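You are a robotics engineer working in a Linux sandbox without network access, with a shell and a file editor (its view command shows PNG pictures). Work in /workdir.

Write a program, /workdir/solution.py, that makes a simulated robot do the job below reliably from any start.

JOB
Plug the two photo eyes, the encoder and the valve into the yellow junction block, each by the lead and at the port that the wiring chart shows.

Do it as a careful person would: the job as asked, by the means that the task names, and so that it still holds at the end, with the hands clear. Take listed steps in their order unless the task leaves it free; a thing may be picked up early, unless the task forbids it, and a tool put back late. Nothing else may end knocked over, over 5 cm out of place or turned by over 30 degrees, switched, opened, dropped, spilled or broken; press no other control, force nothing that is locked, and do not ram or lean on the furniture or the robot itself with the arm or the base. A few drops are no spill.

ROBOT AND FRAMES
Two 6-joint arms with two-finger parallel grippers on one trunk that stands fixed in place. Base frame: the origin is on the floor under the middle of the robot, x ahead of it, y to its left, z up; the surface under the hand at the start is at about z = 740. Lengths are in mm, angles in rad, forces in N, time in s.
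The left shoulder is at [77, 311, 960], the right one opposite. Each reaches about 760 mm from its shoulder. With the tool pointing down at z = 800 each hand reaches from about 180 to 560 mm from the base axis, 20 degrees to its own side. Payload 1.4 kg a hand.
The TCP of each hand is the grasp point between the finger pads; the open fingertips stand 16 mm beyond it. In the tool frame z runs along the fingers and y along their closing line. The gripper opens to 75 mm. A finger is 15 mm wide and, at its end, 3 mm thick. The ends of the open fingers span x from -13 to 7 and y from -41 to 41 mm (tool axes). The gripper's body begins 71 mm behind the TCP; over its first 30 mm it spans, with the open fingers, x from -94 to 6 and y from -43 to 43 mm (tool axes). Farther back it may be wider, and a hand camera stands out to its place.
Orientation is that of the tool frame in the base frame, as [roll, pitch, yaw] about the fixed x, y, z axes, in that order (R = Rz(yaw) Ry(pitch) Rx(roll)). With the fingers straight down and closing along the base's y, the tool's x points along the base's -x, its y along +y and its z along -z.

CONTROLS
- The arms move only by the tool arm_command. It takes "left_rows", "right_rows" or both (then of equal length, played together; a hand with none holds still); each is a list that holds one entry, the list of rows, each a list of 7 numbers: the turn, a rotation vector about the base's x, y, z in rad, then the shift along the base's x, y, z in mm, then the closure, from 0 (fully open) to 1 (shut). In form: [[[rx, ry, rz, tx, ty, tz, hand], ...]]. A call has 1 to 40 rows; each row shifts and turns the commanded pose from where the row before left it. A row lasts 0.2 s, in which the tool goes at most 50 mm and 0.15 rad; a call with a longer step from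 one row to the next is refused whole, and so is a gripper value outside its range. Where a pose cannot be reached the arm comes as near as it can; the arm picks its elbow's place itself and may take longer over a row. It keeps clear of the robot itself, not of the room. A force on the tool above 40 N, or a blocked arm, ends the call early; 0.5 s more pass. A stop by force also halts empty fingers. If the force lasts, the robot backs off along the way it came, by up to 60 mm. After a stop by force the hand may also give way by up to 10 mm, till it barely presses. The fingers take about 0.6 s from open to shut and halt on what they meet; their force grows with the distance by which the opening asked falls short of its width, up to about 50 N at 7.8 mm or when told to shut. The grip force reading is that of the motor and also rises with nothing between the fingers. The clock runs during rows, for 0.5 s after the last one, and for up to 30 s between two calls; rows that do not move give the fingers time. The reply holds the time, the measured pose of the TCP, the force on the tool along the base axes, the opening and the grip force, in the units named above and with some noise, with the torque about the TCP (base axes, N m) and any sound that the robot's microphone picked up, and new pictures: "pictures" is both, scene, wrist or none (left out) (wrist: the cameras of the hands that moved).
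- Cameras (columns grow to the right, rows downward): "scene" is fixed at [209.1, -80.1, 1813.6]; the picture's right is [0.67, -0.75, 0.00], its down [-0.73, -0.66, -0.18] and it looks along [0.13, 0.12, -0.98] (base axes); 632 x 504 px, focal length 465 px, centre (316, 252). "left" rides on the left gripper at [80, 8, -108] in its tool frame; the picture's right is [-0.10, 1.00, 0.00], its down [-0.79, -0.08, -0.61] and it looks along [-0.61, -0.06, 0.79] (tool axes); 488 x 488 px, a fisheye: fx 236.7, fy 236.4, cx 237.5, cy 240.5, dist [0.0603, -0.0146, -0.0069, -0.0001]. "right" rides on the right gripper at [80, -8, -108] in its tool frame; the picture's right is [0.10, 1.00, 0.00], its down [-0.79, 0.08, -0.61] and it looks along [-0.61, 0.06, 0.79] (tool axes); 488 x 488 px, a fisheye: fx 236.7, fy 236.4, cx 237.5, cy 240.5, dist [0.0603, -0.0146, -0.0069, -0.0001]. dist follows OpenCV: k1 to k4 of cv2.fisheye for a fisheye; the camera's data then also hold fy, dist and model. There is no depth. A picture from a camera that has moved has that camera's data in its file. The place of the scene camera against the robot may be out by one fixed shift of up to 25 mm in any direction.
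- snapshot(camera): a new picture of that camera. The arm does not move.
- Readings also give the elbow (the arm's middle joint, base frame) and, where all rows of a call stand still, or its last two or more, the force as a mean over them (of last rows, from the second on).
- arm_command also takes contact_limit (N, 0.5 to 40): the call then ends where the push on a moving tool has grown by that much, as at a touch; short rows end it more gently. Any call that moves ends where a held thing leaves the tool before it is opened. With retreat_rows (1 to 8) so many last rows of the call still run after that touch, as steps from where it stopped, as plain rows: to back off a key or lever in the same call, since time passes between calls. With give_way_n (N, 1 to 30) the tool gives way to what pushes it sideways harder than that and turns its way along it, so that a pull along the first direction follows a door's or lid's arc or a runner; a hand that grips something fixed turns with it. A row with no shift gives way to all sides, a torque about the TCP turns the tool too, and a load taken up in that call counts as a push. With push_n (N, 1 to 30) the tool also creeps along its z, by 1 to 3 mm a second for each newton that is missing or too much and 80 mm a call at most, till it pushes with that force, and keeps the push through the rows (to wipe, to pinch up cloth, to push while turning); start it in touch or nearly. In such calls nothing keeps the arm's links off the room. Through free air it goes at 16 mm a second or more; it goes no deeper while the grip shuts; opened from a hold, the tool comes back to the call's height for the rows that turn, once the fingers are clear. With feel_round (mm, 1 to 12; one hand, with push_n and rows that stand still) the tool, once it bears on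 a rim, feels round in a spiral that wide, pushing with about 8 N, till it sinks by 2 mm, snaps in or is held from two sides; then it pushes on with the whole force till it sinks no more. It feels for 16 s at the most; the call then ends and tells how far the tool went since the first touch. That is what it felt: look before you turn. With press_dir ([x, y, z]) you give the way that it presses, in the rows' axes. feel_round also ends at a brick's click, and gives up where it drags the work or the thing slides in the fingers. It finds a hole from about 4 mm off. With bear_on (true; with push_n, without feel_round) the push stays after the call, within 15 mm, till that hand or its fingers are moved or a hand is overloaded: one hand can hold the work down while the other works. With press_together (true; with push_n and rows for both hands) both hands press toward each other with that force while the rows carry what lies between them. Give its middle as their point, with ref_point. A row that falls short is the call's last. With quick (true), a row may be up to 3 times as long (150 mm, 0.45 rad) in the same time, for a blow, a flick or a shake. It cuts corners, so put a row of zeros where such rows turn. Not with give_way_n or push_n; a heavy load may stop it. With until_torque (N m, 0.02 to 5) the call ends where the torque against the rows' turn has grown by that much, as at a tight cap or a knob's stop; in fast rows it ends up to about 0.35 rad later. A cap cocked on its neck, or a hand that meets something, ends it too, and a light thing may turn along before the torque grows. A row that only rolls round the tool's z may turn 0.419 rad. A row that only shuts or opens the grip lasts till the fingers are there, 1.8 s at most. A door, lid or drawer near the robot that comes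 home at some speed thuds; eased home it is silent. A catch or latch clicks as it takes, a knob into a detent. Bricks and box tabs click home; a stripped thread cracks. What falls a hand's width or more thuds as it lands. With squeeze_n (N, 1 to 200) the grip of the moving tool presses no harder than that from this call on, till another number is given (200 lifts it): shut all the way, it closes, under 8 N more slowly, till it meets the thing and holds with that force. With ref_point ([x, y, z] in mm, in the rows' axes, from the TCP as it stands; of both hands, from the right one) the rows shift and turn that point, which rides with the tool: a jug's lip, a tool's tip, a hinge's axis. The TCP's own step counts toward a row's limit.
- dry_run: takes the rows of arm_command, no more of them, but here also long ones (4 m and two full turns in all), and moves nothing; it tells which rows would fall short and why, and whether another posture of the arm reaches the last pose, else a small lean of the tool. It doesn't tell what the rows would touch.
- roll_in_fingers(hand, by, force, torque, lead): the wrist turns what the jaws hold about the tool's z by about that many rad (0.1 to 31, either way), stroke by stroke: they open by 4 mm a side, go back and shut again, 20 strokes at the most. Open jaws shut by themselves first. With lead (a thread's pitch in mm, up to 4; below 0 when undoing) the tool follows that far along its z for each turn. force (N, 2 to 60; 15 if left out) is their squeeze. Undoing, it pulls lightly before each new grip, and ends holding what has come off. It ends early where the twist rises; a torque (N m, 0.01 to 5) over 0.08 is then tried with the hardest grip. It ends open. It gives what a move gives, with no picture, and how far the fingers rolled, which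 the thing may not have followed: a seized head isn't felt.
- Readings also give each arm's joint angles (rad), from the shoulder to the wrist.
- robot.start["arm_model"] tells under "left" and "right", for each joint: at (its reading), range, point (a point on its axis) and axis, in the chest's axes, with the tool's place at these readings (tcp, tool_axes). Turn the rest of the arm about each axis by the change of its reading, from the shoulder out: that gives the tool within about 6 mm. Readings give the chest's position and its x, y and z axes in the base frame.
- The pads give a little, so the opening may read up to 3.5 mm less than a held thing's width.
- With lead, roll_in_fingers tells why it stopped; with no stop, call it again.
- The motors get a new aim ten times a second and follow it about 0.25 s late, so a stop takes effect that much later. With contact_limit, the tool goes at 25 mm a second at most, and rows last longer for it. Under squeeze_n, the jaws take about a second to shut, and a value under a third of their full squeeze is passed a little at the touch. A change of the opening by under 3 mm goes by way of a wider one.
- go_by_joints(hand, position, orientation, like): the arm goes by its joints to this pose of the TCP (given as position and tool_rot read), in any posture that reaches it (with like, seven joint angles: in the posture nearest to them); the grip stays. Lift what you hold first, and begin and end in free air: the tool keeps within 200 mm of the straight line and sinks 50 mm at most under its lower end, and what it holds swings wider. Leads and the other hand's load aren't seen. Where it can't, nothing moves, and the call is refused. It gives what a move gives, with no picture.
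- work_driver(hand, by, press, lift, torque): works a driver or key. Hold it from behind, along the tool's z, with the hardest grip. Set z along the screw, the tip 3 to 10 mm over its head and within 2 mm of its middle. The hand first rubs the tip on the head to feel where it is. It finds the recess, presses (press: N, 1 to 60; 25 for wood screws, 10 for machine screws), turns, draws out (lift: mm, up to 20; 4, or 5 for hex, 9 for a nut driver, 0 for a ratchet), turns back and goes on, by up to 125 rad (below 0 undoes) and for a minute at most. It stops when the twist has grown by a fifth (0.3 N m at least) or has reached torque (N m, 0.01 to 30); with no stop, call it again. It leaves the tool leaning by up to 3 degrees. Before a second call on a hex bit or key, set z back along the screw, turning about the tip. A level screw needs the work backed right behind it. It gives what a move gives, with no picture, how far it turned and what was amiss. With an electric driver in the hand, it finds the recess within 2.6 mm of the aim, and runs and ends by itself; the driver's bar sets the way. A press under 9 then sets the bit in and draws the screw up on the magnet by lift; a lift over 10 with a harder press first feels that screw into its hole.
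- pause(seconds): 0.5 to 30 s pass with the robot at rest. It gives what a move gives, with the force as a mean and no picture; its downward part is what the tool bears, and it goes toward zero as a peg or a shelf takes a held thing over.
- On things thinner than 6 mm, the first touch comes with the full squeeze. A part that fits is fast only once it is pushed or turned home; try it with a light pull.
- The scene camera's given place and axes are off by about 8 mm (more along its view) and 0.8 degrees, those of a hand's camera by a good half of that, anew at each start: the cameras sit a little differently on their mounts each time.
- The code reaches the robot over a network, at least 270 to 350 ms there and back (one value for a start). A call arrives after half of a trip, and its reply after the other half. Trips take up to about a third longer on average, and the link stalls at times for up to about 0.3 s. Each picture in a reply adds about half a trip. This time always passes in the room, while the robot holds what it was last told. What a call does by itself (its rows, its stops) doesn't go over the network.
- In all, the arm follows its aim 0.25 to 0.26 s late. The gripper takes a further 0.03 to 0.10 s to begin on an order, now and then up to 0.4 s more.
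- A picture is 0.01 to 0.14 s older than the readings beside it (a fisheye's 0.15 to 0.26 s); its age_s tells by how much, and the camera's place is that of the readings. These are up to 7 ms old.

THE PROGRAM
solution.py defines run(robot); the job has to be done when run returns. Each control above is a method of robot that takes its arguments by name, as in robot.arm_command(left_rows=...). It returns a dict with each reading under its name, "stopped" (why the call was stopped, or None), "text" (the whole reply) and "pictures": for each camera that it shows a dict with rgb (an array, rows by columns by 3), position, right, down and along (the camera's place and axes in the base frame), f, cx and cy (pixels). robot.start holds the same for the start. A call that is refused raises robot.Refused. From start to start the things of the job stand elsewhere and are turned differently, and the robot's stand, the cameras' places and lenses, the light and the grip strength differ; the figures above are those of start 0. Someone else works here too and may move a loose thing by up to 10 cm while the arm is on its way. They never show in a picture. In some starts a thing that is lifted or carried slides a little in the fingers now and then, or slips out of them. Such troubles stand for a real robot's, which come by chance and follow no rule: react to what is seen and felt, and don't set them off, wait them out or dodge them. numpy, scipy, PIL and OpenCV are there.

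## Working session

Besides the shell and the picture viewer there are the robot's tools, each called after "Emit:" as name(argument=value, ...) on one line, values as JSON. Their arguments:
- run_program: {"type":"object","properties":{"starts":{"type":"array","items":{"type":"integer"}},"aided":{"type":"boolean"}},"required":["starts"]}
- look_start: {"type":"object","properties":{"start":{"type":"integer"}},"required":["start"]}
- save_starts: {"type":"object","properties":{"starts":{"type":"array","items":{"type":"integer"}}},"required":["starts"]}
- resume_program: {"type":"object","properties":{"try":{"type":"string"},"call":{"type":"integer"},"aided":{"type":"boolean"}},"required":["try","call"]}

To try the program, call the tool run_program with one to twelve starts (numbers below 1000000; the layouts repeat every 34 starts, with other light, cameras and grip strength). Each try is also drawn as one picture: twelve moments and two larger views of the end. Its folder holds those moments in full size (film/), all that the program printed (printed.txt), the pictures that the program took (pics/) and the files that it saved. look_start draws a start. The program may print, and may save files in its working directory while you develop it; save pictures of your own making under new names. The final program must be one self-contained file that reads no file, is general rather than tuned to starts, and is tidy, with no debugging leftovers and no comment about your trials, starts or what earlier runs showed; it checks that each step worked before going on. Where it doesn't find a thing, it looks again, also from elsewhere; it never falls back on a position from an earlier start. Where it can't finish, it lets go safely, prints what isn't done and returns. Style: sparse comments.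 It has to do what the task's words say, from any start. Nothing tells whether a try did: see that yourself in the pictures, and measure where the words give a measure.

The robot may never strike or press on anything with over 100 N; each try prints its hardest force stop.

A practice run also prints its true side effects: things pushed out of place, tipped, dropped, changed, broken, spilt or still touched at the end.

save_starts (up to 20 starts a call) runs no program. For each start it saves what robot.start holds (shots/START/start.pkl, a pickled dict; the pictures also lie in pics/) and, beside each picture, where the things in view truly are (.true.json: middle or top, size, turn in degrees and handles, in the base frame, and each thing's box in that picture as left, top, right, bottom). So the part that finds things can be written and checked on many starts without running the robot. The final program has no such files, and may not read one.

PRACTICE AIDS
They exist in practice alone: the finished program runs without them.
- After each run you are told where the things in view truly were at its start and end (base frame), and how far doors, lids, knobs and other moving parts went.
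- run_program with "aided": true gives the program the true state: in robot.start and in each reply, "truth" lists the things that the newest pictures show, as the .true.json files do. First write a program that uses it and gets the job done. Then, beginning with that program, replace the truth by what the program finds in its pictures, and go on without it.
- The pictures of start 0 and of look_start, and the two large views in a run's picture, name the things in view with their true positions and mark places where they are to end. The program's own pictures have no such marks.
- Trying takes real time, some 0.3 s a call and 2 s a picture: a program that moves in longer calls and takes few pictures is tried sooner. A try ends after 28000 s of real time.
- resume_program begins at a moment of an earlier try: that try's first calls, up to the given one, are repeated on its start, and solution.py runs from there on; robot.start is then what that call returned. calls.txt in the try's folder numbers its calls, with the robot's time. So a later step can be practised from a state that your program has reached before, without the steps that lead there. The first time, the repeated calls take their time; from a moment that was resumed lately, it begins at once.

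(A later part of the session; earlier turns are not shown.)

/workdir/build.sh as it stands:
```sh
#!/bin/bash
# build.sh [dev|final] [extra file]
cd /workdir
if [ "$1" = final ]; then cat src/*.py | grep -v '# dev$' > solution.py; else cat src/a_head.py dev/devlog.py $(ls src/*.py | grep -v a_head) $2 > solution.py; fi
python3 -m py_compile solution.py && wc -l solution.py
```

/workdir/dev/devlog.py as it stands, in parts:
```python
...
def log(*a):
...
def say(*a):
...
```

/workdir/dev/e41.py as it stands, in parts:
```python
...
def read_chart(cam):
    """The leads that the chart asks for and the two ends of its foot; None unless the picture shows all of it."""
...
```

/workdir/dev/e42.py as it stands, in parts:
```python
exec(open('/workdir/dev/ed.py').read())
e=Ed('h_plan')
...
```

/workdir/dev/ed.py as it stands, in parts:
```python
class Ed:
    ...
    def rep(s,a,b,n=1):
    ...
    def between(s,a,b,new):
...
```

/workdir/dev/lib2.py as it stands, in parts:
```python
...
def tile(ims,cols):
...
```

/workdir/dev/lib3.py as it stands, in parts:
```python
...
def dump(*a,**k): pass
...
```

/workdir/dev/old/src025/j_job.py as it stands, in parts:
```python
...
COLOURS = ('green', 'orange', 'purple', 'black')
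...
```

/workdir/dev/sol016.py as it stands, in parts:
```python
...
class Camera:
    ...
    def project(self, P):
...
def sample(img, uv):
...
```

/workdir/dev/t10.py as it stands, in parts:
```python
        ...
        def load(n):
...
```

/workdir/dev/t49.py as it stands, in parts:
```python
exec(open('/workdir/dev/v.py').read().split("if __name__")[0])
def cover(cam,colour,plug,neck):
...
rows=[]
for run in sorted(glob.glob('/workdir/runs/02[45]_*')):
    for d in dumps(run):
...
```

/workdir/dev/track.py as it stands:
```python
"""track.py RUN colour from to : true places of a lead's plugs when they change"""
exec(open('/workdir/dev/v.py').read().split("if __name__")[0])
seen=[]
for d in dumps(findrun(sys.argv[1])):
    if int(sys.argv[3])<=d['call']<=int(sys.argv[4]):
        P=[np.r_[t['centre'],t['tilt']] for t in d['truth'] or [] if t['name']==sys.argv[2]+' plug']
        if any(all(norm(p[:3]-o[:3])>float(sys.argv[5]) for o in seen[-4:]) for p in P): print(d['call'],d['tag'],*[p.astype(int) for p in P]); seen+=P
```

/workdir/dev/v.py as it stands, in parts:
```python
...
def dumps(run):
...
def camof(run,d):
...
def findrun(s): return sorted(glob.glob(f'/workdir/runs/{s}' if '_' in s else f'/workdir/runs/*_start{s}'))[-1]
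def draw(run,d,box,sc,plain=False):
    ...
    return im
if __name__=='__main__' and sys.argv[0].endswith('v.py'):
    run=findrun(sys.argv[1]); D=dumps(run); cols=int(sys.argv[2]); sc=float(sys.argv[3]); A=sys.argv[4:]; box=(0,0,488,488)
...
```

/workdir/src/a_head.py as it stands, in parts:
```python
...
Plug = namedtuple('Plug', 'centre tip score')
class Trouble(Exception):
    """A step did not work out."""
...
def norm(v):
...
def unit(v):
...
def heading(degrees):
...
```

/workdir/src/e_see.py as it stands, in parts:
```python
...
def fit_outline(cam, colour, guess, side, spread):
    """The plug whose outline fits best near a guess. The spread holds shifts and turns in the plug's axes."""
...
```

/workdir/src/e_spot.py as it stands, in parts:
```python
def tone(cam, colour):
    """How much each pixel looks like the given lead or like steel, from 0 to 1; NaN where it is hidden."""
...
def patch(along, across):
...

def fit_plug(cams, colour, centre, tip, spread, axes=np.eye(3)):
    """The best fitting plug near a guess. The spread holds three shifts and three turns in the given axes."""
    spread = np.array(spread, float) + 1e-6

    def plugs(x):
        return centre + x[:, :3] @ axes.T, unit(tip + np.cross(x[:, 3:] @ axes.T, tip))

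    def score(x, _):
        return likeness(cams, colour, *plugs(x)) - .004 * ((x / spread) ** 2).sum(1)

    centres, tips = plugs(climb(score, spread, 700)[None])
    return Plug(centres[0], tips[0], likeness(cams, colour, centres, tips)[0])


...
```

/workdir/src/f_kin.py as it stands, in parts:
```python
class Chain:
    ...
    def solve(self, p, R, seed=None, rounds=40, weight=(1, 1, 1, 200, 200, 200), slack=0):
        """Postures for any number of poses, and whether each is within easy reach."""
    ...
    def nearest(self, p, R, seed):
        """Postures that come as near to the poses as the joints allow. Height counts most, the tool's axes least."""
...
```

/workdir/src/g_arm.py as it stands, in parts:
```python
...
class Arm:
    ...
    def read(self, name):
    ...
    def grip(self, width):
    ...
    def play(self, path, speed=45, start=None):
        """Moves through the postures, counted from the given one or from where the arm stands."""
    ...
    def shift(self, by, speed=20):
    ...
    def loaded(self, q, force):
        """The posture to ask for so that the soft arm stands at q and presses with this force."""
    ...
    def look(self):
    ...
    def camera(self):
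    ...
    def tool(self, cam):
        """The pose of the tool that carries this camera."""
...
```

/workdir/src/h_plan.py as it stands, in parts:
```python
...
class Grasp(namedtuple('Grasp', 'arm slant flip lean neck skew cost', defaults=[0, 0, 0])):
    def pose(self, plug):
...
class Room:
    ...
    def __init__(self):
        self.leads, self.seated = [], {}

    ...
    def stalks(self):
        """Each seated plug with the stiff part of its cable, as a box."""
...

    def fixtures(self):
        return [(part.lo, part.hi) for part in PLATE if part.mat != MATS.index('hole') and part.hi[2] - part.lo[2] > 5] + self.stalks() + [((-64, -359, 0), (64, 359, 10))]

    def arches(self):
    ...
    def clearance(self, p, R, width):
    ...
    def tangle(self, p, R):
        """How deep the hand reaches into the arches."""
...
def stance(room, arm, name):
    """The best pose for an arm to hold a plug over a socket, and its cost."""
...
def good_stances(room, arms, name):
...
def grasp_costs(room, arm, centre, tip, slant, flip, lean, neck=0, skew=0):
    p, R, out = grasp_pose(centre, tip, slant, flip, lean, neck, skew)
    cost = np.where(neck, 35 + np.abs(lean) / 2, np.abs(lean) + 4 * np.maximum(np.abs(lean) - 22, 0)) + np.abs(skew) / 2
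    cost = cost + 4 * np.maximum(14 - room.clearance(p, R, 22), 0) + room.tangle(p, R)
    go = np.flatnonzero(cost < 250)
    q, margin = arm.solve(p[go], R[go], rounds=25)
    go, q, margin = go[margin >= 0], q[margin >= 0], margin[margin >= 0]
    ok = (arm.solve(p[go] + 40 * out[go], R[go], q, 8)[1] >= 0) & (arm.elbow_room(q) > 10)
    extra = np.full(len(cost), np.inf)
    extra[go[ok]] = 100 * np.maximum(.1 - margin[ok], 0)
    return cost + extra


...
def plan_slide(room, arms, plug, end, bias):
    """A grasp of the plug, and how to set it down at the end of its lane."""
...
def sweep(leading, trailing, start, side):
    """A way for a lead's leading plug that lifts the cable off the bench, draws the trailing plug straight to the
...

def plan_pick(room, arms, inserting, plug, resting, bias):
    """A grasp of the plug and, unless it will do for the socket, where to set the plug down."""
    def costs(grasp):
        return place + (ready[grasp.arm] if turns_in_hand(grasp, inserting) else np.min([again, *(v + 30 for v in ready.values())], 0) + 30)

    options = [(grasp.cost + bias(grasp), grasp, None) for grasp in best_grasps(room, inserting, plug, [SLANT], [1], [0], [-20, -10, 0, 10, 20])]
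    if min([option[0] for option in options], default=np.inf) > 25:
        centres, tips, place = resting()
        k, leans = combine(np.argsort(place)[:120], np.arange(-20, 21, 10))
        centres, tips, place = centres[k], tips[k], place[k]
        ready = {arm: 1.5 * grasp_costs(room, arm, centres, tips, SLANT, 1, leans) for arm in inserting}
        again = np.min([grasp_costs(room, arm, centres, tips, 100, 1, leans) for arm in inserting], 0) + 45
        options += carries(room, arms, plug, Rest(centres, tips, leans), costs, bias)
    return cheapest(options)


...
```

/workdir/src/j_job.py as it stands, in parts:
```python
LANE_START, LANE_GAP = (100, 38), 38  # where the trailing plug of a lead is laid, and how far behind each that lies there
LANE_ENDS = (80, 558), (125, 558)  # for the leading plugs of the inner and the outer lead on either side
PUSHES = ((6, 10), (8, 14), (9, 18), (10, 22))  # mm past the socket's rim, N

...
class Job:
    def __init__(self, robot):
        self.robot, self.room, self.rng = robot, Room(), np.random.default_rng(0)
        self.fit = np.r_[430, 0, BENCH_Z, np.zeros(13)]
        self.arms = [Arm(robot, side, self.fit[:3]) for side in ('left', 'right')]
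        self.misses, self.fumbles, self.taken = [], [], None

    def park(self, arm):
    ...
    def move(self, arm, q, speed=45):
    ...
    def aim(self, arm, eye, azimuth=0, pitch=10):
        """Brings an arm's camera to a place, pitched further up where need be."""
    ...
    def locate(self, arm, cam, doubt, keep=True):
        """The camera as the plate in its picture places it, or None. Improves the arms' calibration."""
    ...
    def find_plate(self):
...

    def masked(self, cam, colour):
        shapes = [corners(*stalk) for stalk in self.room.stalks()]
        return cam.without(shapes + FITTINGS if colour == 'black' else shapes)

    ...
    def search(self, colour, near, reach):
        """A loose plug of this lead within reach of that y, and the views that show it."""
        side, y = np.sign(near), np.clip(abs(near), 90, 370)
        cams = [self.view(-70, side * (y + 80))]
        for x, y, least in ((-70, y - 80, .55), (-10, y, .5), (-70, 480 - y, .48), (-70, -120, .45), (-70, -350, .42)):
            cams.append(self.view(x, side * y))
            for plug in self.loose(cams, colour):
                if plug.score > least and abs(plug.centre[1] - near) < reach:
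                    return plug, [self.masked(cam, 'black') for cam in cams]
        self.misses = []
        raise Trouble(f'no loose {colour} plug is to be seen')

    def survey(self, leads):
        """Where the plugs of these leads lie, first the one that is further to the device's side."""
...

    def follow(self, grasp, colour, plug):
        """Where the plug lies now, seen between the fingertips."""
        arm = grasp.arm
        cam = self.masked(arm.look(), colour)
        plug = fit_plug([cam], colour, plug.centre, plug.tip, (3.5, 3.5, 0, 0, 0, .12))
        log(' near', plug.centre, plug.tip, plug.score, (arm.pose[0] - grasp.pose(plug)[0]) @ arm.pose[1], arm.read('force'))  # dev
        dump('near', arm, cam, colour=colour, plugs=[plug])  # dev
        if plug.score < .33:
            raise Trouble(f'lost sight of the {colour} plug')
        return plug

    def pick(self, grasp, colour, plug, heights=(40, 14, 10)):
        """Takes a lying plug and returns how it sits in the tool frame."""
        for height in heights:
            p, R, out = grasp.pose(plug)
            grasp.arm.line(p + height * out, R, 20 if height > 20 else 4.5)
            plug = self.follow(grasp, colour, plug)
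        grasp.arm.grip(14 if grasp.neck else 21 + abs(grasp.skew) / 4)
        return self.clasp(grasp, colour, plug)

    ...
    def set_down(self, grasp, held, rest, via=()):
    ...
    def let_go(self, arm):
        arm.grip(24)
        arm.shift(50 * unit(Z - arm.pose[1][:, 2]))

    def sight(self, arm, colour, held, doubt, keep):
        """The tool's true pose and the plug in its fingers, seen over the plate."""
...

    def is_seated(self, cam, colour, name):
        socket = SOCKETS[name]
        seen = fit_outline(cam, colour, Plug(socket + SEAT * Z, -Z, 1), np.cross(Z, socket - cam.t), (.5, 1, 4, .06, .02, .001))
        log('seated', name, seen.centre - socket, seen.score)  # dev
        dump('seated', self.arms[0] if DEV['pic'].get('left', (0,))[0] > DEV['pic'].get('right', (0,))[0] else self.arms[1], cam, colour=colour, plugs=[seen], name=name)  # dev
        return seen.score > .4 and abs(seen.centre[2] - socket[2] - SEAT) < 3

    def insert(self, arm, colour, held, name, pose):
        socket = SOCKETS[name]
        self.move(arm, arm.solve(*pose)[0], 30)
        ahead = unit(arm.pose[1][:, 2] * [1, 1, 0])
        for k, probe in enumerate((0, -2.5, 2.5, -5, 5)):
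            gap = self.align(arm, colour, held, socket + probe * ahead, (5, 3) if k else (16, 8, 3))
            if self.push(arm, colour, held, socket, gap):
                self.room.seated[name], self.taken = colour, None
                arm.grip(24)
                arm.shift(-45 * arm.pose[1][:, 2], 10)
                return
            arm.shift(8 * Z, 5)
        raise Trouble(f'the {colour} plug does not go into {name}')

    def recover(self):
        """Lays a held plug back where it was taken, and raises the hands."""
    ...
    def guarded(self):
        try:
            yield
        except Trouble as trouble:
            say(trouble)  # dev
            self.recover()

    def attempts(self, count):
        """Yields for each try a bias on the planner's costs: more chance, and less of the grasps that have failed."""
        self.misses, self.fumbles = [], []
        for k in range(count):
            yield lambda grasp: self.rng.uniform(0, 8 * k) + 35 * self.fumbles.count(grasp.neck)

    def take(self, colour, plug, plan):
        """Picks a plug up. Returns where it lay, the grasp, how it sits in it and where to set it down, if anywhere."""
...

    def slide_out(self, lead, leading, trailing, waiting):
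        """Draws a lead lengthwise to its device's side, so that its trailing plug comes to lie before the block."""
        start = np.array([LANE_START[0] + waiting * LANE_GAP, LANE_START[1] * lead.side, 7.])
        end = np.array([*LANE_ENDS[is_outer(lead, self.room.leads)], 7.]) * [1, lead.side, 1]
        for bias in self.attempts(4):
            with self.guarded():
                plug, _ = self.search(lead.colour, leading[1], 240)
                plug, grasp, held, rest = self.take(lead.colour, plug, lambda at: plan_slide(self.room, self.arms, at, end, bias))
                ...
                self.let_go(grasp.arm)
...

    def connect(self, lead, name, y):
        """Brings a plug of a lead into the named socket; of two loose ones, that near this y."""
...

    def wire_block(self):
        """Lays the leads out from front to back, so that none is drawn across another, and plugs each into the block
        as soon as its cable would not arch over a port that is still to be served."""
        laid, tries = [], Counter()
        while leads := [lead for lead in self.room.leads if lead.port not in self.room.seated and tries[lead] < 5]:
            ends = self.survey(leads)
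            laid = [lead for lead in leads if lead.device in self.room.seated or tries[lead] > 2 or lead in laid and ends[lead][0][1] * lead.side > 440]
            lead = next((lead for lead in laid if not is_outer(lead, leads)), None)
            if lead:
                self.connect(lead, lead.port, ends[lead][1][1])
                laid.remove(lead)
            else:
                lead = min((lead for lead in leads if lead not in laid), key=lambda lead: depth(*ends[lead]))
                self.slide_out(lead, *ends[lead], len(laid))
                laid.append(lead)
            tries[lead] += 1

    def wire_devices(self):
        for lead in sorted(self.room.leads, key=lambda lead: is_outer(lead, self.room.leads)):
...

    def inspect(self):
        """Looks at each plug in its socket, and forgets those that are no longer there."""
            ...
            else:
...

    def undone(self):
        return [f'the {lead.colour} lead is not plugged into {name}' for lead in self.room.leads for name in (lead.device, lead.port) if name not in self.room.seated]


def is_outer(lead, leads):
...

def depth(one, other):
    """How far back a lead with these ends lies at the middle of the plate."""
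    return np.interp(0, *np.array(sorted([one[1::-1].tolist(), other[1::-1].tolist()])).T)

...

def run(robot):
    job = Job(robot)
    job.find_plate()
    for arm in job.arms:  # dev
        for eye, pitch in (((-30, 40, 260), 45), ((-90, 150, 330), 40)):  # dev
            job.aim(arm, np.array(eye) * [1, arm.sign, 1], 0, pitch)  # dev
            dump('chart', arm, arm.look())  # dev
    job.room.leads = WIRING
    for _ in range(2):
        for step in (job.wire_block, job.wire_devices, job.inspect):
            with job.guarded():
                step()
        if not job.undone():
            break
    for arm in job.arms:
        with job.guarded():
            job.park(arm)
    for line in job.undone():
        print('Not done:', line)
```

View /workdir/view/a.png

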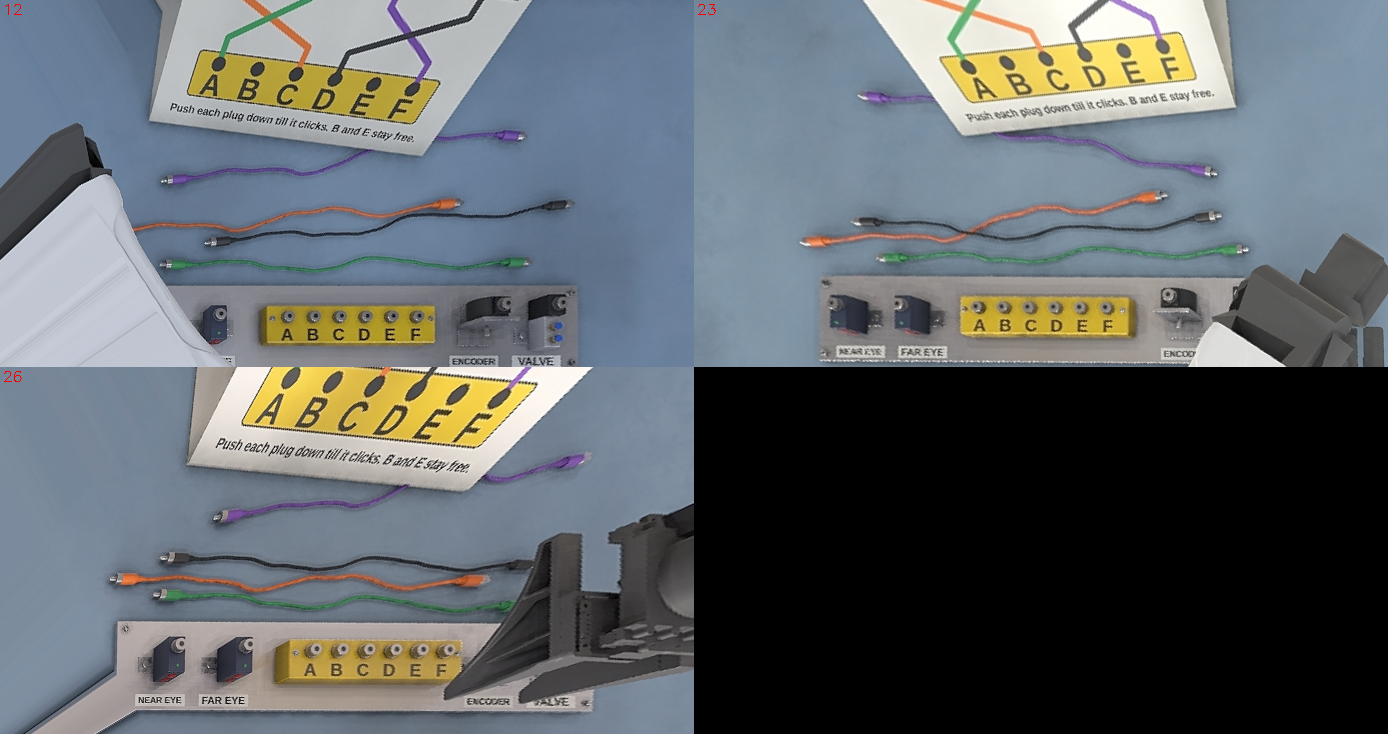

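```bash
cd /workdir; export OMP_NUM_THREADS=1; for r in runs/025_*; do echo $r $(wc -l < $r/calls.txt) $(tail -1 $r/log.txt | cut -c1-12) $(ls $r/pics | wc -l); done; grep -h '^[0-9]* [0-9]* seated' runs/025_*/log.txt | sed 's/[][]/ /g' | awk '{print $(NF-1), $NF}' | sort -n | awk '{printf "%s/%s ", $1,$2}'; echo; grep -E 'seated near|near eye' runs/025_start38/log.txt | cut -c1-150; grep -E ' push ' runs/025_start38/log.txt | cut -c1-190 | tail -22
```

```text
runs/025_start0 700 698 1697 sea 476
runs/025_start27 666 664 1615 sea 454
runs/025_start38 1111 1109 2526 se 734
runs/025_start39 1271 1269 2902 se 776
runs/025_start40 648 646 1631 sea 450
runs/025_start46 972 970 2903 sea 684
runs/025_start57 2061 2060 6234 se 1528
runs/025_start62 715 713 1735 sea 488
13.69/0.59 13.69/0.76 13.92/0.83 14.14/0.15 14.23/0.75 14.29/0.89 14.34/0.73 14.36/0.81 14.42/0.87 14.47/0.78 14.52/0.82 14.56/0.76 14.63/0.80 14.7/0.13 14.73/0.12 14.77/0.77 14.83/0.81 14.9/0.82 14.91/0.82 14.95/0.77 15.01/0.86 15.11/0.87 15.13/0.86 15.14/0.77 15.26/0.75 15.27/0.76 15.31/0.81 15.42/0.76 15.42/0.81 15.47/0.77 15.48/0.84 15.51/0.83 15.52/0.76 15.52/0.79 15.52/0.81 15.6/0.83 15.61/0.78 15.65/0.71 15.67/0.71 15.71/0.80 15.71/0.91 15.73/0.77 15.73/0.82 15.73/0.90 15.76/0.49 15.77/0.82 15.84/0.81 15.92/0.89 15.93/0.79 15.96/0.83 15.96/0.88 15.98/0.81 16./0.82 16.01/0.85 16.02/0.82 16.02/0.86 16.02/0.90 16.04/0.86 16.08/0.77 16.12/0.93 16.16/0.83 16.19/0.87 16.2/0.60 16.2/0.81 16.23/0.74 16.32/0.89 16.34/0.76 16.36/0.91 16.38/0.87 16.43/0.83 16.44/0.82 16.49/0.85 16.59/0.75 16.59/0.84 16.73/0.80 16.76/0.87 16.79/0.75 16.79/0.81 16.83/0.84 16.83/0.94 16.86/0.90 16.89/0.90 16.92/0.89 17.05/0.83 17.64/0.82 17.85/0.89 18.36/0.77 19.52/0.70 
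718 1673 stance near eye left 0.00 0.00
718 1673 stance near eye right 5.00 1.67
783 1802 ### orange near eye in
814 1877 seated near eye [ 0.04  0.11 17.05] 0.83
1103 2511 seated near eye [ 0.04 -0.35 16.79] 0.75
104 275  push [-0.66 -0.55 19.72] [ 0.    0.02 -1.  ] [ -1.1    0.51 -12.28] [-3.9, 0.6, 9.8]  T [500.  -6. 800.] 1
106 280  push [-0.44 -0.26 15.56] [-0.01  0.01 -1.  ] [ -2.15   0.81 -17.29] [1.4, -1.3, 8.4] heard: snap T [500.  -5. 796.] 0
264 690  push [-0.92  0.22 21.78] [ 0.01 -0.   -1.  ] [-1.77 -0.98 -6.6 ] [1.8, -0.5, 5.9]  T [500. -81. 802.] 0
267 696  push [-0.92  0.23 15.09] [-0.   -0.01 -1.  ] [ -3.82  -0.69 -16.49] [0.3, -0.8, 13.1] heard: snap T [500. -81. 795.] 0
357 917  push [ 0.24  0.22 19.58] [-0.01 -0.   -1.  ] [-1.42 -0.12 -9.69] [0.2, 1.2, 5.6]  T [ 500. -195.  800.] 1
359 922  push [ 0.22  0.1  16.49] [-0.01  0.   -1.  ] [ -2.82  -0.73 -14.69] [1.4, 0.9, 9.7] heard: snap T [ 500. -195.  797.] 1
406 1038  push [ 0.76 -0.1  20.58] [-0.02 -0.   -1.  ] [-1.    1.29 -7.58] [0.4, 0.2, 6.5]  T [ 500. -119.  801.] 1
409 1046  push [ 0.5  -0.07 15.19] [-0.01  0.   -1.  ] [ -4.08   1.16 -16.67] [1.7, 1.1, 12.5] heard: snap T [ 500. -119.  795.] 1
446 1125  push [ 0.92  0.08 20.3 ] [-0. -0. -1.] [-0.94 -0.91 -8.3 ] [-0.8, -0.2, 8.1]  T [ 511. -300.  831.] 2
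449 1133  push [ 0.42  0.18 14.97] [ 0. -0. -1.] [ -3.57  -1.33 -17.  ] [-3.4, 0.4, 16.6] heard: snap T [ 510. -300.  825.] 2
712 1657  push [ 1.46  0.65 21.5 ] [ 0. -0. -1.] [-1.03 -1.3  -6.69] [1.1, 0.2, 4.0]  T [ 516. -395.  813.] 1
715 1664  push [ 1.56  0.89 15.23] [-0.01 -0.01 -1.  ] [ -5.39  -0.13 -18.17] [1.8, -0.8, 11.0] heard: snap T [ 516. -395.  807.] 1
754 1745  push [ 2.43 -0.56 23.29] [ 0.01  0.01 -1.  ] [ 1.24 -1.18 -5.8 ] [3.2, 1.2, 4.6]  T [502. 195. 815.] 8
765 1765  push [ 0.45 -0.45 24.37] [ 0.01 -0.01 -1.  ] [ 1.56 -0.51 -4.94] [-1.7, 0.1, 7.8]  T [500. 195. 816.] 7
776 1785  push [ 4.23 -0.63 22.11] [ 0.  0. -1.] [ 0.48 -1.   -5.93] [1.7, -0.4, 4.9]  T [503. 194. 814.] 8
780 1793  push [ 3.36 -0.74 15.75] [-0. -0. -1.] [ -5.53  -0.04 -18.23] [3.2, 0.4, 17.4] heard: snap T [503. 194. 808.] 8
973 2229  push [-0.15 -0.7  23.12] [ 0.01  0.   -1.  ] [-0.14  1.62 -6.93] [-5.5, 2.0, 10.9]  T [501.  -5. 804.] 3
986 2252  push [-2.24 -0.13 20.71] [-0. -0. -1.] [ 0.    0.41 -7.94] [0.1, 0.1, 7.1]  T [499.  -5. 801.] 2
989 2259  push [-2.3  -0.01 14.88] [-0.   -0.03 -1.  ] [ -2.48   1.04 -17.28] [3.6, -2.5, 11.8] heard: snap T [499.  -5. 795.] 2
1075 2442  push [-1.2   0.28 19.62] [ 0.09 -0.01 -1.  ] [ -2.32   0.34 -10.39] [-3.4, 0.8, 9.5]  T [498. 100. 812.] 5
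1078 2450  push [-1.08  0.32 14.85] [-0.   -0.02 -1.  ] [ -5.02   0.98 -18.51] [-1.4, -0.7, 16.5] heard: snap T [498. 101. 808.] 6
```

```bash
cd /workdir; export OMP_NUM_THREADS=1; cat > dev/t51.py <<'E'
exec(open('/workdir/dev/v.py').read().split("if __name__")[0])
def cover(cam,colour,plug,neck):
    spots=np.array(patch(np.arange(-9,9.1,1.5)-(27 if neck else 4.5),np.arange(-9,9.1,1.5)))
    P=plug.centre+spots[:,:1]*plug.tip+spots[:,1:]*unit(np.cross(plug.tip,plug.centre-cam.t))
    uv=cam.project(P)
    return {o:(np.nan_to_num(sample(tone(cam,o),uv))>.5).mean() for o in COLOURS if o!=colour}
rows=[]
for run in sorted(glob.glob('/workdir/runs/02[45]_*')):
    D=dumps(run)
    for k,d in enumerate(D[:-1]):
        if d['tag'] in ('near',) and D[k+1]['tag']=='shut' and d['plugs'] and d['plugs'][0][2]>.33:
            cam=camof(run,d); p=Plug(*d['plugs'][0]); neck=int(D[k+1]['width']<9); c=cover(cam,d['colour'],p,neck)
            uv=cam.project(p.centre-10*p.tip).astype(int); im=np.pad(cam.rgb,((70,70),(70,70),(0,0)))[uv[1]+10:uv[1]+130,uv[0]+10:uv[0]+130]
            rows.append((run[-11:],d['call'],d['colour'],c,im,neck,D[k+1]['width']))
print(len(rows))
for o in COLOURS: print(o,np.percentile([r[3][o] for r in rows if o in r[3]],[50,70,80,90,95,98]))
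rows.sort(key=lambda r:-max(r[3].values())); ims=[]
for r in rows[:10]+sorted(rows[10:],key=lambda r:-max(v for o,v in r[3].items() if o!='black'))[:14]:
    im=gam(cv2.resize(r[4],None,fx=1.8,fy=1.8,interpolation=cv2.INTER_CUBIC)).copy(); c=r[3]
    cv2.putText(im,' '.join('%s%.2f'%(o[0],v) for o,v in c.items() if v>.01)+' w%.1f'%r[6],(2,14),0,.5,(255,0,0),1); cv2.putText(im,r[0].strip('/').replace('start','')+' %d'%r[1],(2,210),0,.45,(255,0,0),1); ims.append(im)
wr('a',tile(ims,6))
E
python3 dev/t51.py
```

```text
257
green [0. 0. 0. 0. 0. 0.]
orange [0.   0.   0.   0.   0.   0.02]
purple [0. 0. 0. 0. 0. 0.]
black [0.   0.   0.01 0.06 0.07 0.1 ]
```

View /workdir/view/a.png

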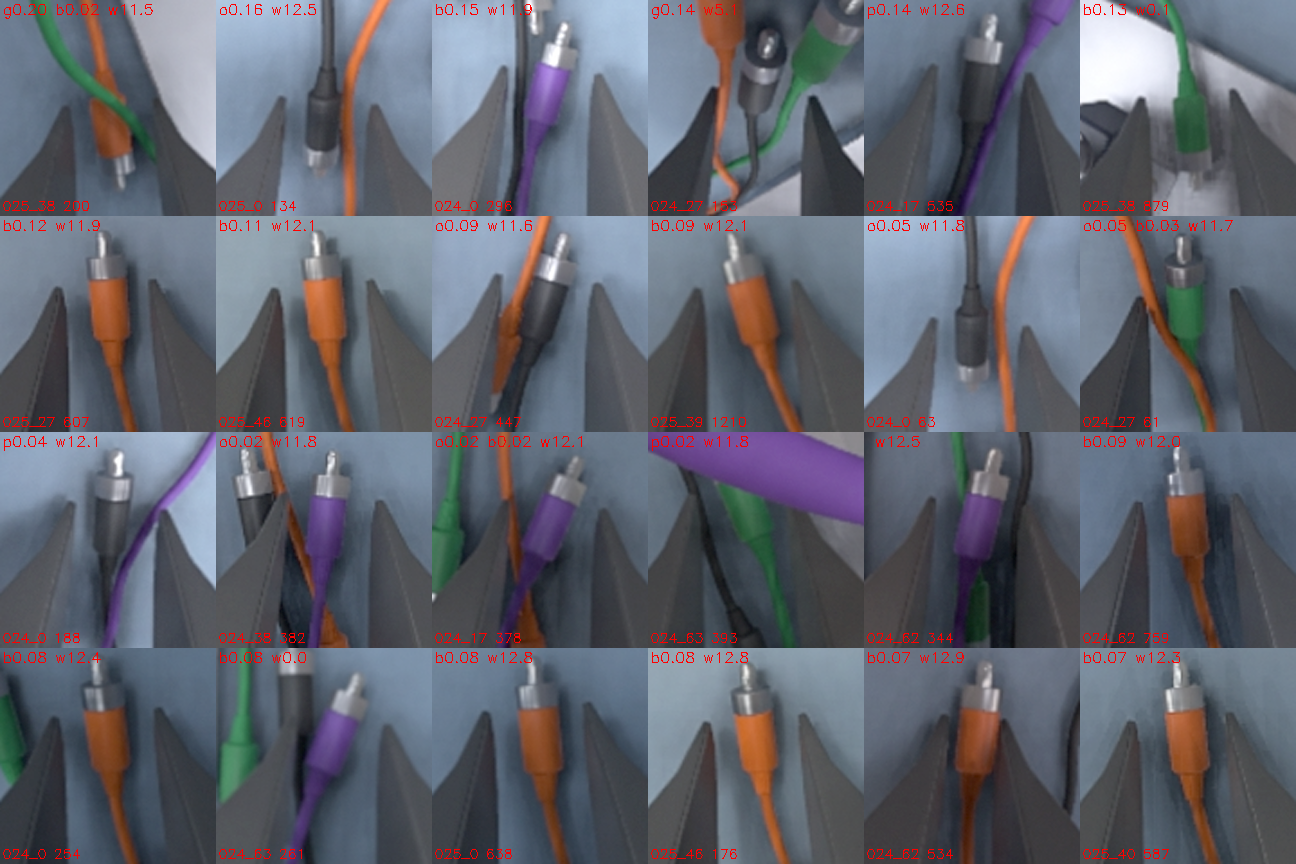

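```bash
cd /workdir; export OMP_NUM_THREADS=1; cat dev/v.py | head -30; cat > dev/t52.py <<'E'
exec(open('/workdir/dev/v.py').read().split("if __name__")[0])
L=pickle.load(open('/workdir/dev/layouts.pkl','rb')); rows=[]
for run in sorted(glob.glob('/workdir/runs/02[45]_*')):
    n=int(run.split('start')[1])%34
    for d in dumps(run):
        if d['tag']=='seated' and d['truth']:
            s=SOCKETS[d['name']]; p=Plug(*d['plugs'][0]); o=np.r_[L[n]['plate'][:2],740]
            T=[t for t in d['truth'] if t['name']==d['colour']+' plug' and norm((np.array(t['centre'])-o-s)[:2])<10]
            if T: rows.append((T[0]['centre'][2]-740-s[2],p.centre[2]-s[2],p.score,T[0]['tilt'],run[-11:],d['call'],d['name']))
r=np.array([x[:3] for x in rows]); print(len(r),np.percentile(r[:,0],[0,5,50,95,100]),np.percentile(r[:,1]-r[:,0],[0,5,50,95,100]))
for x in rows:
    if x[0]>16 or x[1]>16.7 or abs(x[1]-x[0])>2: print(np.round(x[:4],2),x[4:])
for name in SOCKETS: 
    v=np.array([x[:2] for x in rows if x[6]==name and x[0]<16])
    if len(v): print(name,v.mean(0),v.std(0))
E
python3 dev/t52.py
```

```text
"""v.py RUN cols scale [x0,y0,x1,y1] call[:tag] ... -> view/a.png"""
exec(open('/workdir/dev/lib3.py').read())
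def dumps(run):
    out=[]
    with open(run+'/dumps.pkl','rb') as f:
        while True:
            try: out.append(pickle.load(f))
            except EOFError: break
    calls=sorted({d['call'] for d in out})
    for d in out: d.setdefault('npic',calls.index(d['call']))
    return out
def camof(run,d):
    rgb=cv2.imread(sorted([f for f in glob.glob(run+'/pics/*.png') if '/000_' not in f],key=lambda f:int(f.split('/')[-1].split('_')[0]))[d['npic']])[:,:,::-1].copy()
    cam=Camera(dict(rgb=rgb,position=d['t'],right=d['R'][:,0],down=d['R'][:,1],along=d['R'][:,2],f=d['f'][0],fy=d['f'][1],cx=d['c'][0],cy=d['c'][1],dist=d['k']))
    cam.hidden=np.unpackbits(d['hidden'])[:488*488].reshape(488,488)
    return cam
def findrun(s): return sorted(glob.glob(f'/workdir/runs/{s}' if '_' in s else f'/workdir/runs/*_start{s}'))[-1]
def draw(run,d,box,sc,plain=False):
    cam=camof(run,d); x0,y0,x1,y1=box; im=gam(zoom(cam.rgb,x0,y0,x1,y1,sc)) if sc>=1 else gam(cv2.resize(cam.rgb[y0:y1,x0:x1],None,fx=sc,fy=sc,interpolation=cv2.INTER_AREA))
    def pts(P,col):
        for u,v in (cam.project(P)+.5-[x0,y0])*sc: cv2.circle(im,(int(u),int(v)),0 if sc<3 else 1,col,-1)
    if not plain:
        if d['tag']=='reg':
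            room=Room(); room.seated=d['seated']; pts(Outline(cam,room.solids,BENCH,cam.hidden).P,(255,0,255))
        for k,p in enumerate(d.get('plugs',[])):
            p=Plug(*p); A=plug_axes(p.tip,Y+.01*X); o=Outline(cam.within(A,p.centre),plug_model(d['colour'])); pts(p.centre+o.P@A.T,(255,0,0) if k==0 else (255,255,0))
    cv2.putText(im,f"{d['call']} {d['tag']}",(2,12),0,.45,(255,255,255),1)
    return im
if __name__=='__main__' and sys.argv[0].endswith('v.py'):
    run=findrun(sys.argv[1]); D=dumps(run); cols=int(sys.argv[2]); sc=float(sys.argv[3]); A=sys.argv[4:]; box=(0,0,488,488)
127 [13.4  13.4  13.8  15.71 17.4 ] [-0.73  0.34  1.8   2.62  4.02]
[13.8  16.    0.89  2.  ] ('/024_start0', 719, 'A')
[13.8  16.3   0.91  2.  ] ('/024_start0', 719, 'C')
[13.5  15.56  0.83  1.  ] ('/024_start0', 724, 'encoder')
[13.4  15.4   0.69  1.  ] ('024_start27', 838, 'valve')
[13.4  15.48  0.86  1.  ] ('024_start27', 887, 'far eye')
[13.8  15.96  0.87  1.  ] ('024_start27', 890, 'A')
[13.4  16.08  0.81  1.  ] ('024_start27', 895, 'valve')
[13.8  15.82  0.83  1.  ] ('024_start27', 898, 'D')
[13.4  15.78  0.76  1.  ] ('024_start38', 829, 'far eye')
[15.8  16.94  0.88  1.  ] ('024_start38', 832, 'C')
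[13.8  16.18  0.89  1.  ] ('024_start63', 744, 'C')
[13.8  16.24  0.8   2.  ] ('024_start63', 752, 'F')
[13.8  16.    0.82  1.  ] ('/025_start0', 669, 'A')
[14.8  16.83  0.94  1.  ] ('/025_start0', 672, 'C')
[14.8  16.76  0.87  0.  ] ('/025_start0', 677, 'F')
[13.4  16.08  0.77  2.  ] ('/025_start0', 693, 'valve')
[13.8  16.36  0.91  2.  ] ('025_start27', 638, 'C')
[13.8  16.19  0.87  1.  ] ('025_start27', 643, 'F')
[13.8  15.96  0.83  1.  ] ('025_start27', 646, 'D')
[13.8  16.01  0.85  0.  ] ('025_start38', 795, 'C')
[13.5  15.73  0.82  1.  ] ('025_start38', 806, 'encoder')
[13.4  15.52  0.76  1.  ] ('025_start38', 809, 'valve')
[14.4  17.05  0.83  4.  ] ('025_start38', 814, 'near eye')
[15.8  17.85  0.89  2.  ] ('025_start38', 1084, 'C')
[14.8  16.79  0.81  1.  ] ('025_start38', 1089, 'F')
[13.8  16.23  0.74  1.  ] ('025_start38', 1092, 'D')
[13.5  15.77  0.82  1.  ] ('025_start38', 1095, 'encoder')
[13.4  15.47  0.77  1.  ] ('025_start38', 1098, 'valve')
[17.4  16.79  0.75  2.  ] ('025_start38', 1103, 'near eye')
[13.8  15.84  0.81  0.  ] ('025_start39', 1240, 'A')
[13.8  16.04  0.86  1.  ] ('025_start39', 1248, 'F')
[13.8  15.98  0.81  0.  ] ('025_start39', 1251, 'D')
[13.5  15.52  0.81  0.  ] ('025_start39', 1254, 'encoder')
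[13.4  15.42  0.76  1.  ] ('025_start39', 1264, 'valve')
[13.4  15.61  0.78  0.  ] ('025_start39', 1269, 'near eye')
[14.8  16.73  0.8   2.  ] ('025_start40', 617, 'A')
[13.4 16.2  0.6  2. ] ('025_start40', 641, 'valve')
[14.8  16.86  0.9   2.  ] ('025_start46', 648, 'A')
[13.8  16.38  0.87  1.  ] ('025_start46', 651, 'C')
[13.8  16.02  0.9   1.  ] ('025_start46', 656, 'F')
[14.4  16.92  0.89  2.  ] ('025_start46', 667, 'near eye')
[14.8  16.89  0.9   2.  ] ('025_start46', 946, 'A')
[13.8  15.96  0.88  1.  ] ('025_start46', 954, 'F')
[15.5  18.36  0.77  7.  ] ('025_start46', 957, 'encoder')
[15.5  19.52  0.7   7.  ] ('025_start46', 960, 'encoder')
[15.5  17.64  0.82  7.  ] ('025_start46', 963, 'encoder')
[14.4  16.83  0.84  2.  ] ('025_start46', 970, 'near eye')
[13.8  16.16  0.83  1.  ] ('025_start57', 1082, 'A')
[13.8  16.12  0.93  1.  ] ('025_start57', 1085, 'C')
[13.8  16.44  0.82  1.  ] ('025_start57', 2043, 'A')
[13.8  16.32  0.89  1.  ] ('025_start57', 2046, 'C')
A [14.09 15.89] [0.46 0.7 ]
C [14.24 16.14] [0.76 0.66]
D [14.01 15.82] [0.56 0.41]
F [14.3  16.11] [0.73 0.45]
near eye [13.93 15.25] [0.5  0.98]
far eye [13.46 14.93] [0.24 0.46]
encoder [14.28 15.91] [0.79 1.35]
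valve [13.58 15.68] [0.39 0.39]
```

```bash
cd /workdir; export OMP_NUM_THREADS=1; cat > dev/t53.py <<'E'
exec(open('/workdir/dev/v.py').read().split("if __name__")[0])
ims=[]
for run,call,name in (('025_start38',814,'near eye'),('025_start38',1103,'near eye'),('025_start38',1084,'C'),('025_start46',957,'encoder'),('025_start46',960,'encoder'),('025_start39',1269,'near eye')):
    run=findrun(run); d=[d for d in dumps(run) if d['tag']=='seated' and d['call']==call and d['name']==name][0]
    cam=camof(run,d); u,v=cam.project(SOCKETS[name]+12*Z).astype(int); box=(u-25,v-35,u+25,v+35)
    ims+=[draw(run,d,box,4.5,True),draw(run,d,box,4.5)]
wr('a',tile(ims,6))
E
python3 dev/t53.py; python3 dev/track.py 025_start38 orange 800 1111 1.5 | cut -c1-120 | head -30
```

```text
800 reg [502 195 808   4] [500 -81 795   0]
917 reg [501 194 811   2] [500 -80 797   3]
999 reg [499 194 811   2] [500 -80 797   2]
```

View /workdir/view/a.png

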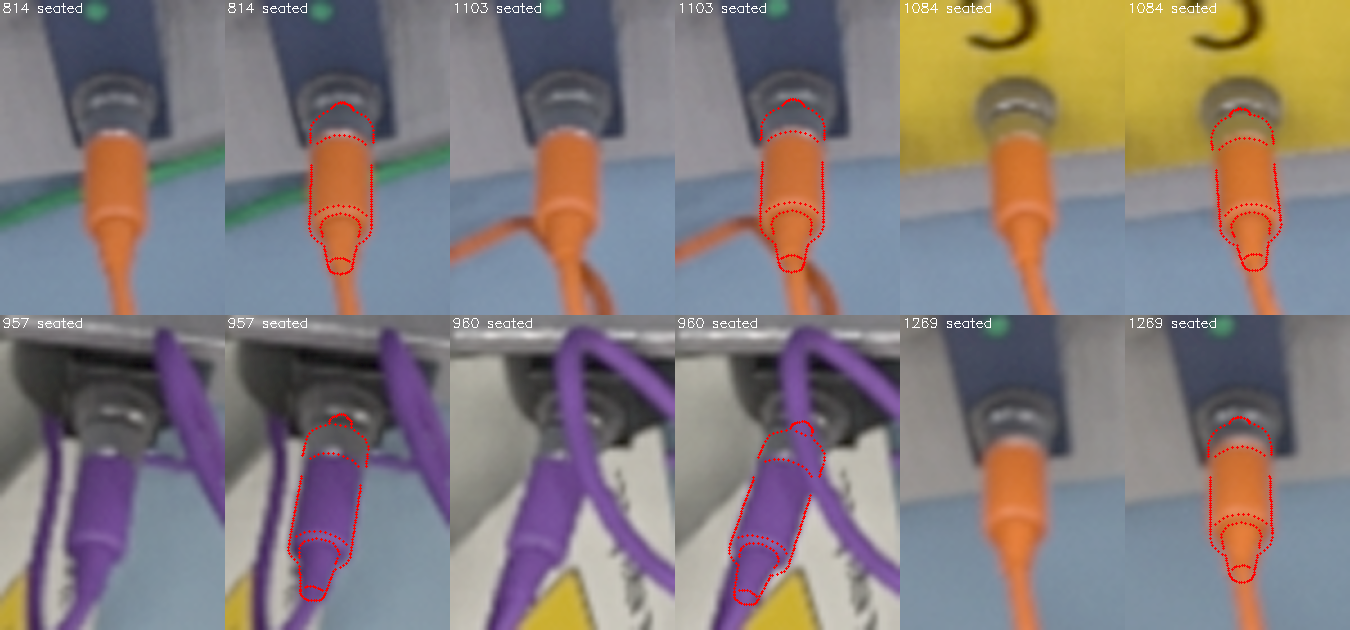

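```bash
cd /workdir; export OMP_NUM_THREADS=1; cat dev/ed.py; mkdir -p dev/old/src026 && cp src/* dev/old/src026/; cat > dev/e1.py <<'E'
exec(open('/workdir/dev/ed.py').read())
e=Ed('h_plan')
e.rep("self.leads, self.seated = [], {}","self.leads, self.foot, self.seated = [], None, {}")
e.rep('''    def fixtures(self):
        return [(part.lo, part.hi) for part in PLATE if part.mat != MATS.index('hole') and part.hi[2] - part.lo[2] > 5] + self.stalks() + [((-64, -359, 0), (64, 359, 10))]
''','''    def chart(self):
        foot = [] if self.foot is None else np.linspace(*self.foot, 6)
        return [(np.minimum(a, b) + .58 * low * X, np.maximum(a, b) + (195, 0, high))
                for a, b in zip(foot, foot[1:]) for low, high in ((0, 50), (50, 130), (130, 265))]

    def fixtures(self):
        parts = [(part.lo, part.hi) for part in PLATE if part.hi[2] - part.lo[2] > 5]
        return parts + [((-64, -359, 0), (64, 359, 10))] + self.stalks() + self.chart()
''')
e.rep('''    cost = cost + 4 * np.maximum(14 - room.clearance(p, R, 22), 0) + room.tangle(p, R)
''','''    clearance = room.clearance(p, R, 22)
    cost = cost + 4 * np.maximum(14 - clearance, 0) + 30 * np.maximum(7 - clearance, 0) + room.tangle(p, R)
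''')
e.rep('''def plan_pick(''','''def swing(centre, pivot):
    """A low way for a plug that draws its cable taut and swings it forward about the pivot."""
    radius, side = norm((centre - pivot)[:2]), np.sign(centre[1] - pivot[1])
    bearings = np.degrees(np.arcsin(np.linspace(pivot[0] - centre[0], np.clip(pivot[0] - 135, 80, .8 * radius), 6) / radius))
    return pivot + (radius + np.linspace(0, 20, 6))[:, None] * heading(side * (90 + bearings)) + np.linspace(20, 50, 6)[:, None] * Z


def plan_pick(''')
e=Ed('e_spot')
e.rep('''def fit_plug(''','''def cover(cam, colour, plug, back):
    """What share of a plug another lead hides, about this far behind its centre."""
    spots = np.array(patch(np.linspace(-9, 9, 13) - back, np.linspace(-4, 4, 7)))
    uv = cam.project(plug.centre + spots[:, :1] * plug.tip + spots[:, 1:] * unit(np.cross(plug.tip, plug.centre - cam.t)))
    return max((np.nan_to_num(sample(tone(cam, other), uv)) > .5).mean() for other in COLOURS if other != colour)


def fit_plug(''')
e=Ed('j_job')
e.rep("self.misses, self.fumbles, self.taken = [], [], None","self.misses, self.fumbles, self.taken, self.patience = [], [], None, PATIENCE")
e.rep("PUSHES = (","PATIENCE = 24  # setbacks after which the job is given up\nPUSHES = (")
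e.rep('''    def masked(''','''    def read_wiring(self):
        for x, y, z in ((-90, -100, 330), (-90, 100, 330), (-40, -200, 380), (-40, 200, 380), (-30, -20, 270), (-30, 20, 270)):
            arm = self.arms[0 if y > 0 else 1]
            self.aim(arm, (min(x, x + 440 - self.fit[0]), y, z), 0, 55)
            chart = read_chart(arm.look())
            dump('chart', arm, arm.camera()); log('chart', chart)  # dev
            if chart:
                self.room.leads, self.room.foot = chart
                return
        raise Trouble('the wiring chart cannot be read')

    def masked(''')
e.rep('''        self.misses = []
        raise Trouble(f'no loose''','''        self.misses = []
        self.patience -= 2
        raise Trouble(f'no loose''')
e.rep('''            raise Trouble(f'lost sight of the {colour} plug')
''','''            raise Trouble(f'lost sight of the {colour} plug')
        log('  cover', cover(cam, colour, plug, 27 if grasp.neck else 4.5))  # dev
        if last and len(self.fumbles) < 3 and cover(cam, colour, plug, 27 if grasp.neck else 4.5) > .17:
            raise Trouble(f'another cable lies across the {colour} plug')
''')
e.rep("def follow(self, grasp, colour, plug):","def follow(self, grasp, colour, plug, last):")
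e.rep("plug = self.follow(grasp, colour, plug)","plug = self.follow(grasp, colour, plug, height == heights[-1])")
e.between("    def is_seated(","    def insert(","")
e.rep('''            say(trouble)  # dev
            self.recover()''','''            say(trouble)  # dev
            self.patience -= 1
            self.recover()''')
e.rep('''        for k in range(count):
            yield lambda grasp: self.rng.uniform(0, 8 * k) + 35 * self.fumbles.count(grasp.neck)
''','''        for k in range(count):
            if self.patience > 0:
                yield lambda grasp: self.rng.uniform(0, 8 * k) + 35 * self.fumbles.count(grasp.neck)
''')
e.between("    def slide_out(","    def connect(",'''    def carry(self, colour, y, end, way):
        """Takes the plug that lies near this y to the end, by the way that is given for its place."""
        lifted = False
        for bias in self.attempts(4):
            with self.guarded():
                plug, _ = self.search(colour, y, 240)
                plug, grasp, held, rest = self.take(colour, plug, lambda at: plan_slide(self.room, self.arms, at, end, bias))
                lifted = True
                self.set_down(grasp, held, rest, way(plug.centre))
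                self.let_go(grasp.arm)
                say(colour, 'carried')  # dev
            if lifted:
                return

    def unpin(self, lead, ends):
        """Frees a lead if it passes under a corner of the chart. True if it did."""
        for corner, other in (self.room.foot, self.room.foot[::-1]):
            inner, outer = sorted(ends, key=lambda centre: centre @ (corner - other))
            if 60 < (outer - corner) @ unit(corner - other) < LENGTH - 60 and depth(*ends, corner[1]) > corner[0] - 8:
                pivot = corner + 80 * unit(other - corner)
                end = pivot + norm(outer - pivot) * heading(102 * np.sign(corner[1] - other[1])) + 7 * Z
                say(lead.colour, 'pinned', corner, ends)  # dev
                self.carry(lead.colour, outer[1], end, lambda centre: swing(centre, pivot))
                return True
        return False

    def slide_out(self, lead, leading, trailing, waiting):
        """Draws a lead lengthwise to its device's side, so that its trailing plug comes to lie before the block."""
        start = np.array([LANE_START[0] + waiting * LANE_GAP, LANE_START[1] * lead.side, 7.])
        end = np.array([*LANE_ENDS[is_outer(lead, self.room.leads)], 7.]) * [1, lead.side, 1]
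        self.carry(lead.colour, leading[1], end, lambda centre: sweep(centre, trailing, start, lead.side))

''')
e.between("    def wire_block(","    def wire_devices(",'''    def wire_block(self):
        """Lays the leads out from front to back, so that none is drawn across another, and plugs each into the block
        as soon as its cable would not arch over a port that is still to be served."""
        tries = Counter()
        while self.patience > 0 and (leads := [lead for lead in self.room.leads if lead.port not in self.room.seated and tries[lead] < 5]):
            ends = self.survey(leads)
            laid = [lead for lead in leads if lead.device in self.room.seated or tries[lead] > 2 or ends[lead][0][1] * lead.side > 440]
            if lead := next((lead for lead in leads if tries[lead] < 2 and lead not in laid and self.unpin(lead, ends[lead])), None):
                pass
            elif lead := next((lead for lead in laid if not is_outer(lead, leads)), None):
                self.connect(lead, lead.port, ends[lead][1][1])
            else:
                lead = min((lead for lead in leads if lead not in laid), key=lambda lead: depth(*ends[lead], 0))
                self.slide_out(lead, *ends[lead], len(laid))
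            tries[lead] += 1

''')
e.between("    def inspect(","    def undone(",'''    def press_home(self, arm, cam, plug):
        """Takes hold of a plug that stands proud of its socket, and pushes it down."""
        (p, R), (at, axes) = arm.tool(cam), arm.pose
        hold = at + axes @ R.T @ (plug.centre + 4.5 * Z - R @ PAD - p)
        arm.line(hold, axes, 8, [hold - 35 * axes[:, 2]])
        arm.grip(0)
        q = arm.q
        pressed = arm.loaded(arm.solve(arm.pose[0] - 5 * Z, axes, q)[0], -16 * Z)
        arm.play([pressed], 6, q)
        arm.play([arm.q], 10, pressed)
        self.withdraw(arm)

    def withdraw(self, arm):
        arm.grip(24)
        arm.shift(-45 * arm.pose[1][:, 2], 10)

    def is_seated(self, name, colour):
        """Looks at a plug in its socket from the side, and pushes it home if it has risen."""
        socket, pressed = SOCKETS[name], False
        arm, (p, R) = min(good_stances(self.room, self.arms, name).items(), key=lambda stance: -stance[0].sign * socket[1])
        arm.width = 26
        for rise, aside in ((-25, 0), (-10, 25), (10, -25), (40, 0)):
            self.move(arm, arm.nearest(p + R @ (0, aside, -40) + rise * Z, R, arm.solve(p, R)[0]))
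            cam = self.locate(arm, arm.look(), .8, False)
            if cam is None:
                continue
            seen = fit_outline(cam, colour, Plug(socket + (SEAT + 1.5) * Z, -Z, 1), np.cross(Z, socket - cam.t), (.5, 1, 4, .06, .02, .001))
            log('seated', name, seen.centre - socket, seen.score)  # dev
            dump('seated', arm, cam, colour=colour, plugs=[seen], name=name)  # dev
            if seen.score > .4:
                if pressed or seen.centre[2] < socket[2] + SEAT + 2.5:
                    return True
                say('pressing', name)  # dev
                self.press_home(arm, cam, seen)
                pressed = True
        return False

    def inspect(self):
        """Forgets the plugs that are no longer in their sockets."""
        for name in sorted(self.room.seated, key=lambda name: SOCKETS[name][1]):
            with self.guarded():
                if not self.is_seated(name, self.room.seated[name]):
                    say(name, 'is empty')  # dev
                    del self.room.seated[name]

''')
e.rep('''                arm.grip(24)
                arm.shift(-45 * arm.pose[1][:, 2], 10)
                return
''','''                self.withdraw(arm)
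                return
''')
e.rep('''def depth(one, other):
    """How far back a lead with these ends lies at the middle of the plate."""
    return np.interp(0, ''','''def depth(one, other, y):
    """How far back a lead with these ends lies at this y."""
    return np.interp(y, ''')
s=open('/workdir/src/j_job.py').read()
s=s[:s.index('def run(robot):')]+'''def run(robot):
    job = Job(robot)
    try:
        job.find_plate()
        job.read_wiring()
    except Trouble as trouble:
        print('Nothing is plugged in:', trouble)
    for _ in range(3):
        for step in (job.wire_block, job.wire_devices):
            for _ in range(2):
                before = len(job.room.seated)
                with job.guarded():
                    step()
                if (count := len(job.room.seated)) > before:
                    job.inspect()
                if len(job.room.seated) == count:
                    break
    for arm in job.arms:
        with job.guarded():
            job.park(arm)
    for line in job.undone():
        print('Not done:', line)
'''
open('/workdir/src/j_job.py','w').write(s)
E
python3 dev/e1.py; ./build.sh dev
```

```text
class Ed:
    def __init__(s,name): s.p='/workdir/src/'+name+'.py'; s.s=open(s.p).read()
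    def rep(s,a,b,n=1):
        assert s.s.count(a)>=1 and (n==0 or s.s.count(a)==n), (s.s.count(a),a)
        s.s=s.s.replace(a,b); s.save()
    def between(s,a,b,new):
        i=s.s.index(a); j=s.s.index(b,i) if b else len(s.s); s.s=s.s[:i]+new+s.s[j:]; s.save()
    def save(s): open(s.p,'w').write(s.s)
1613 solution.py
```

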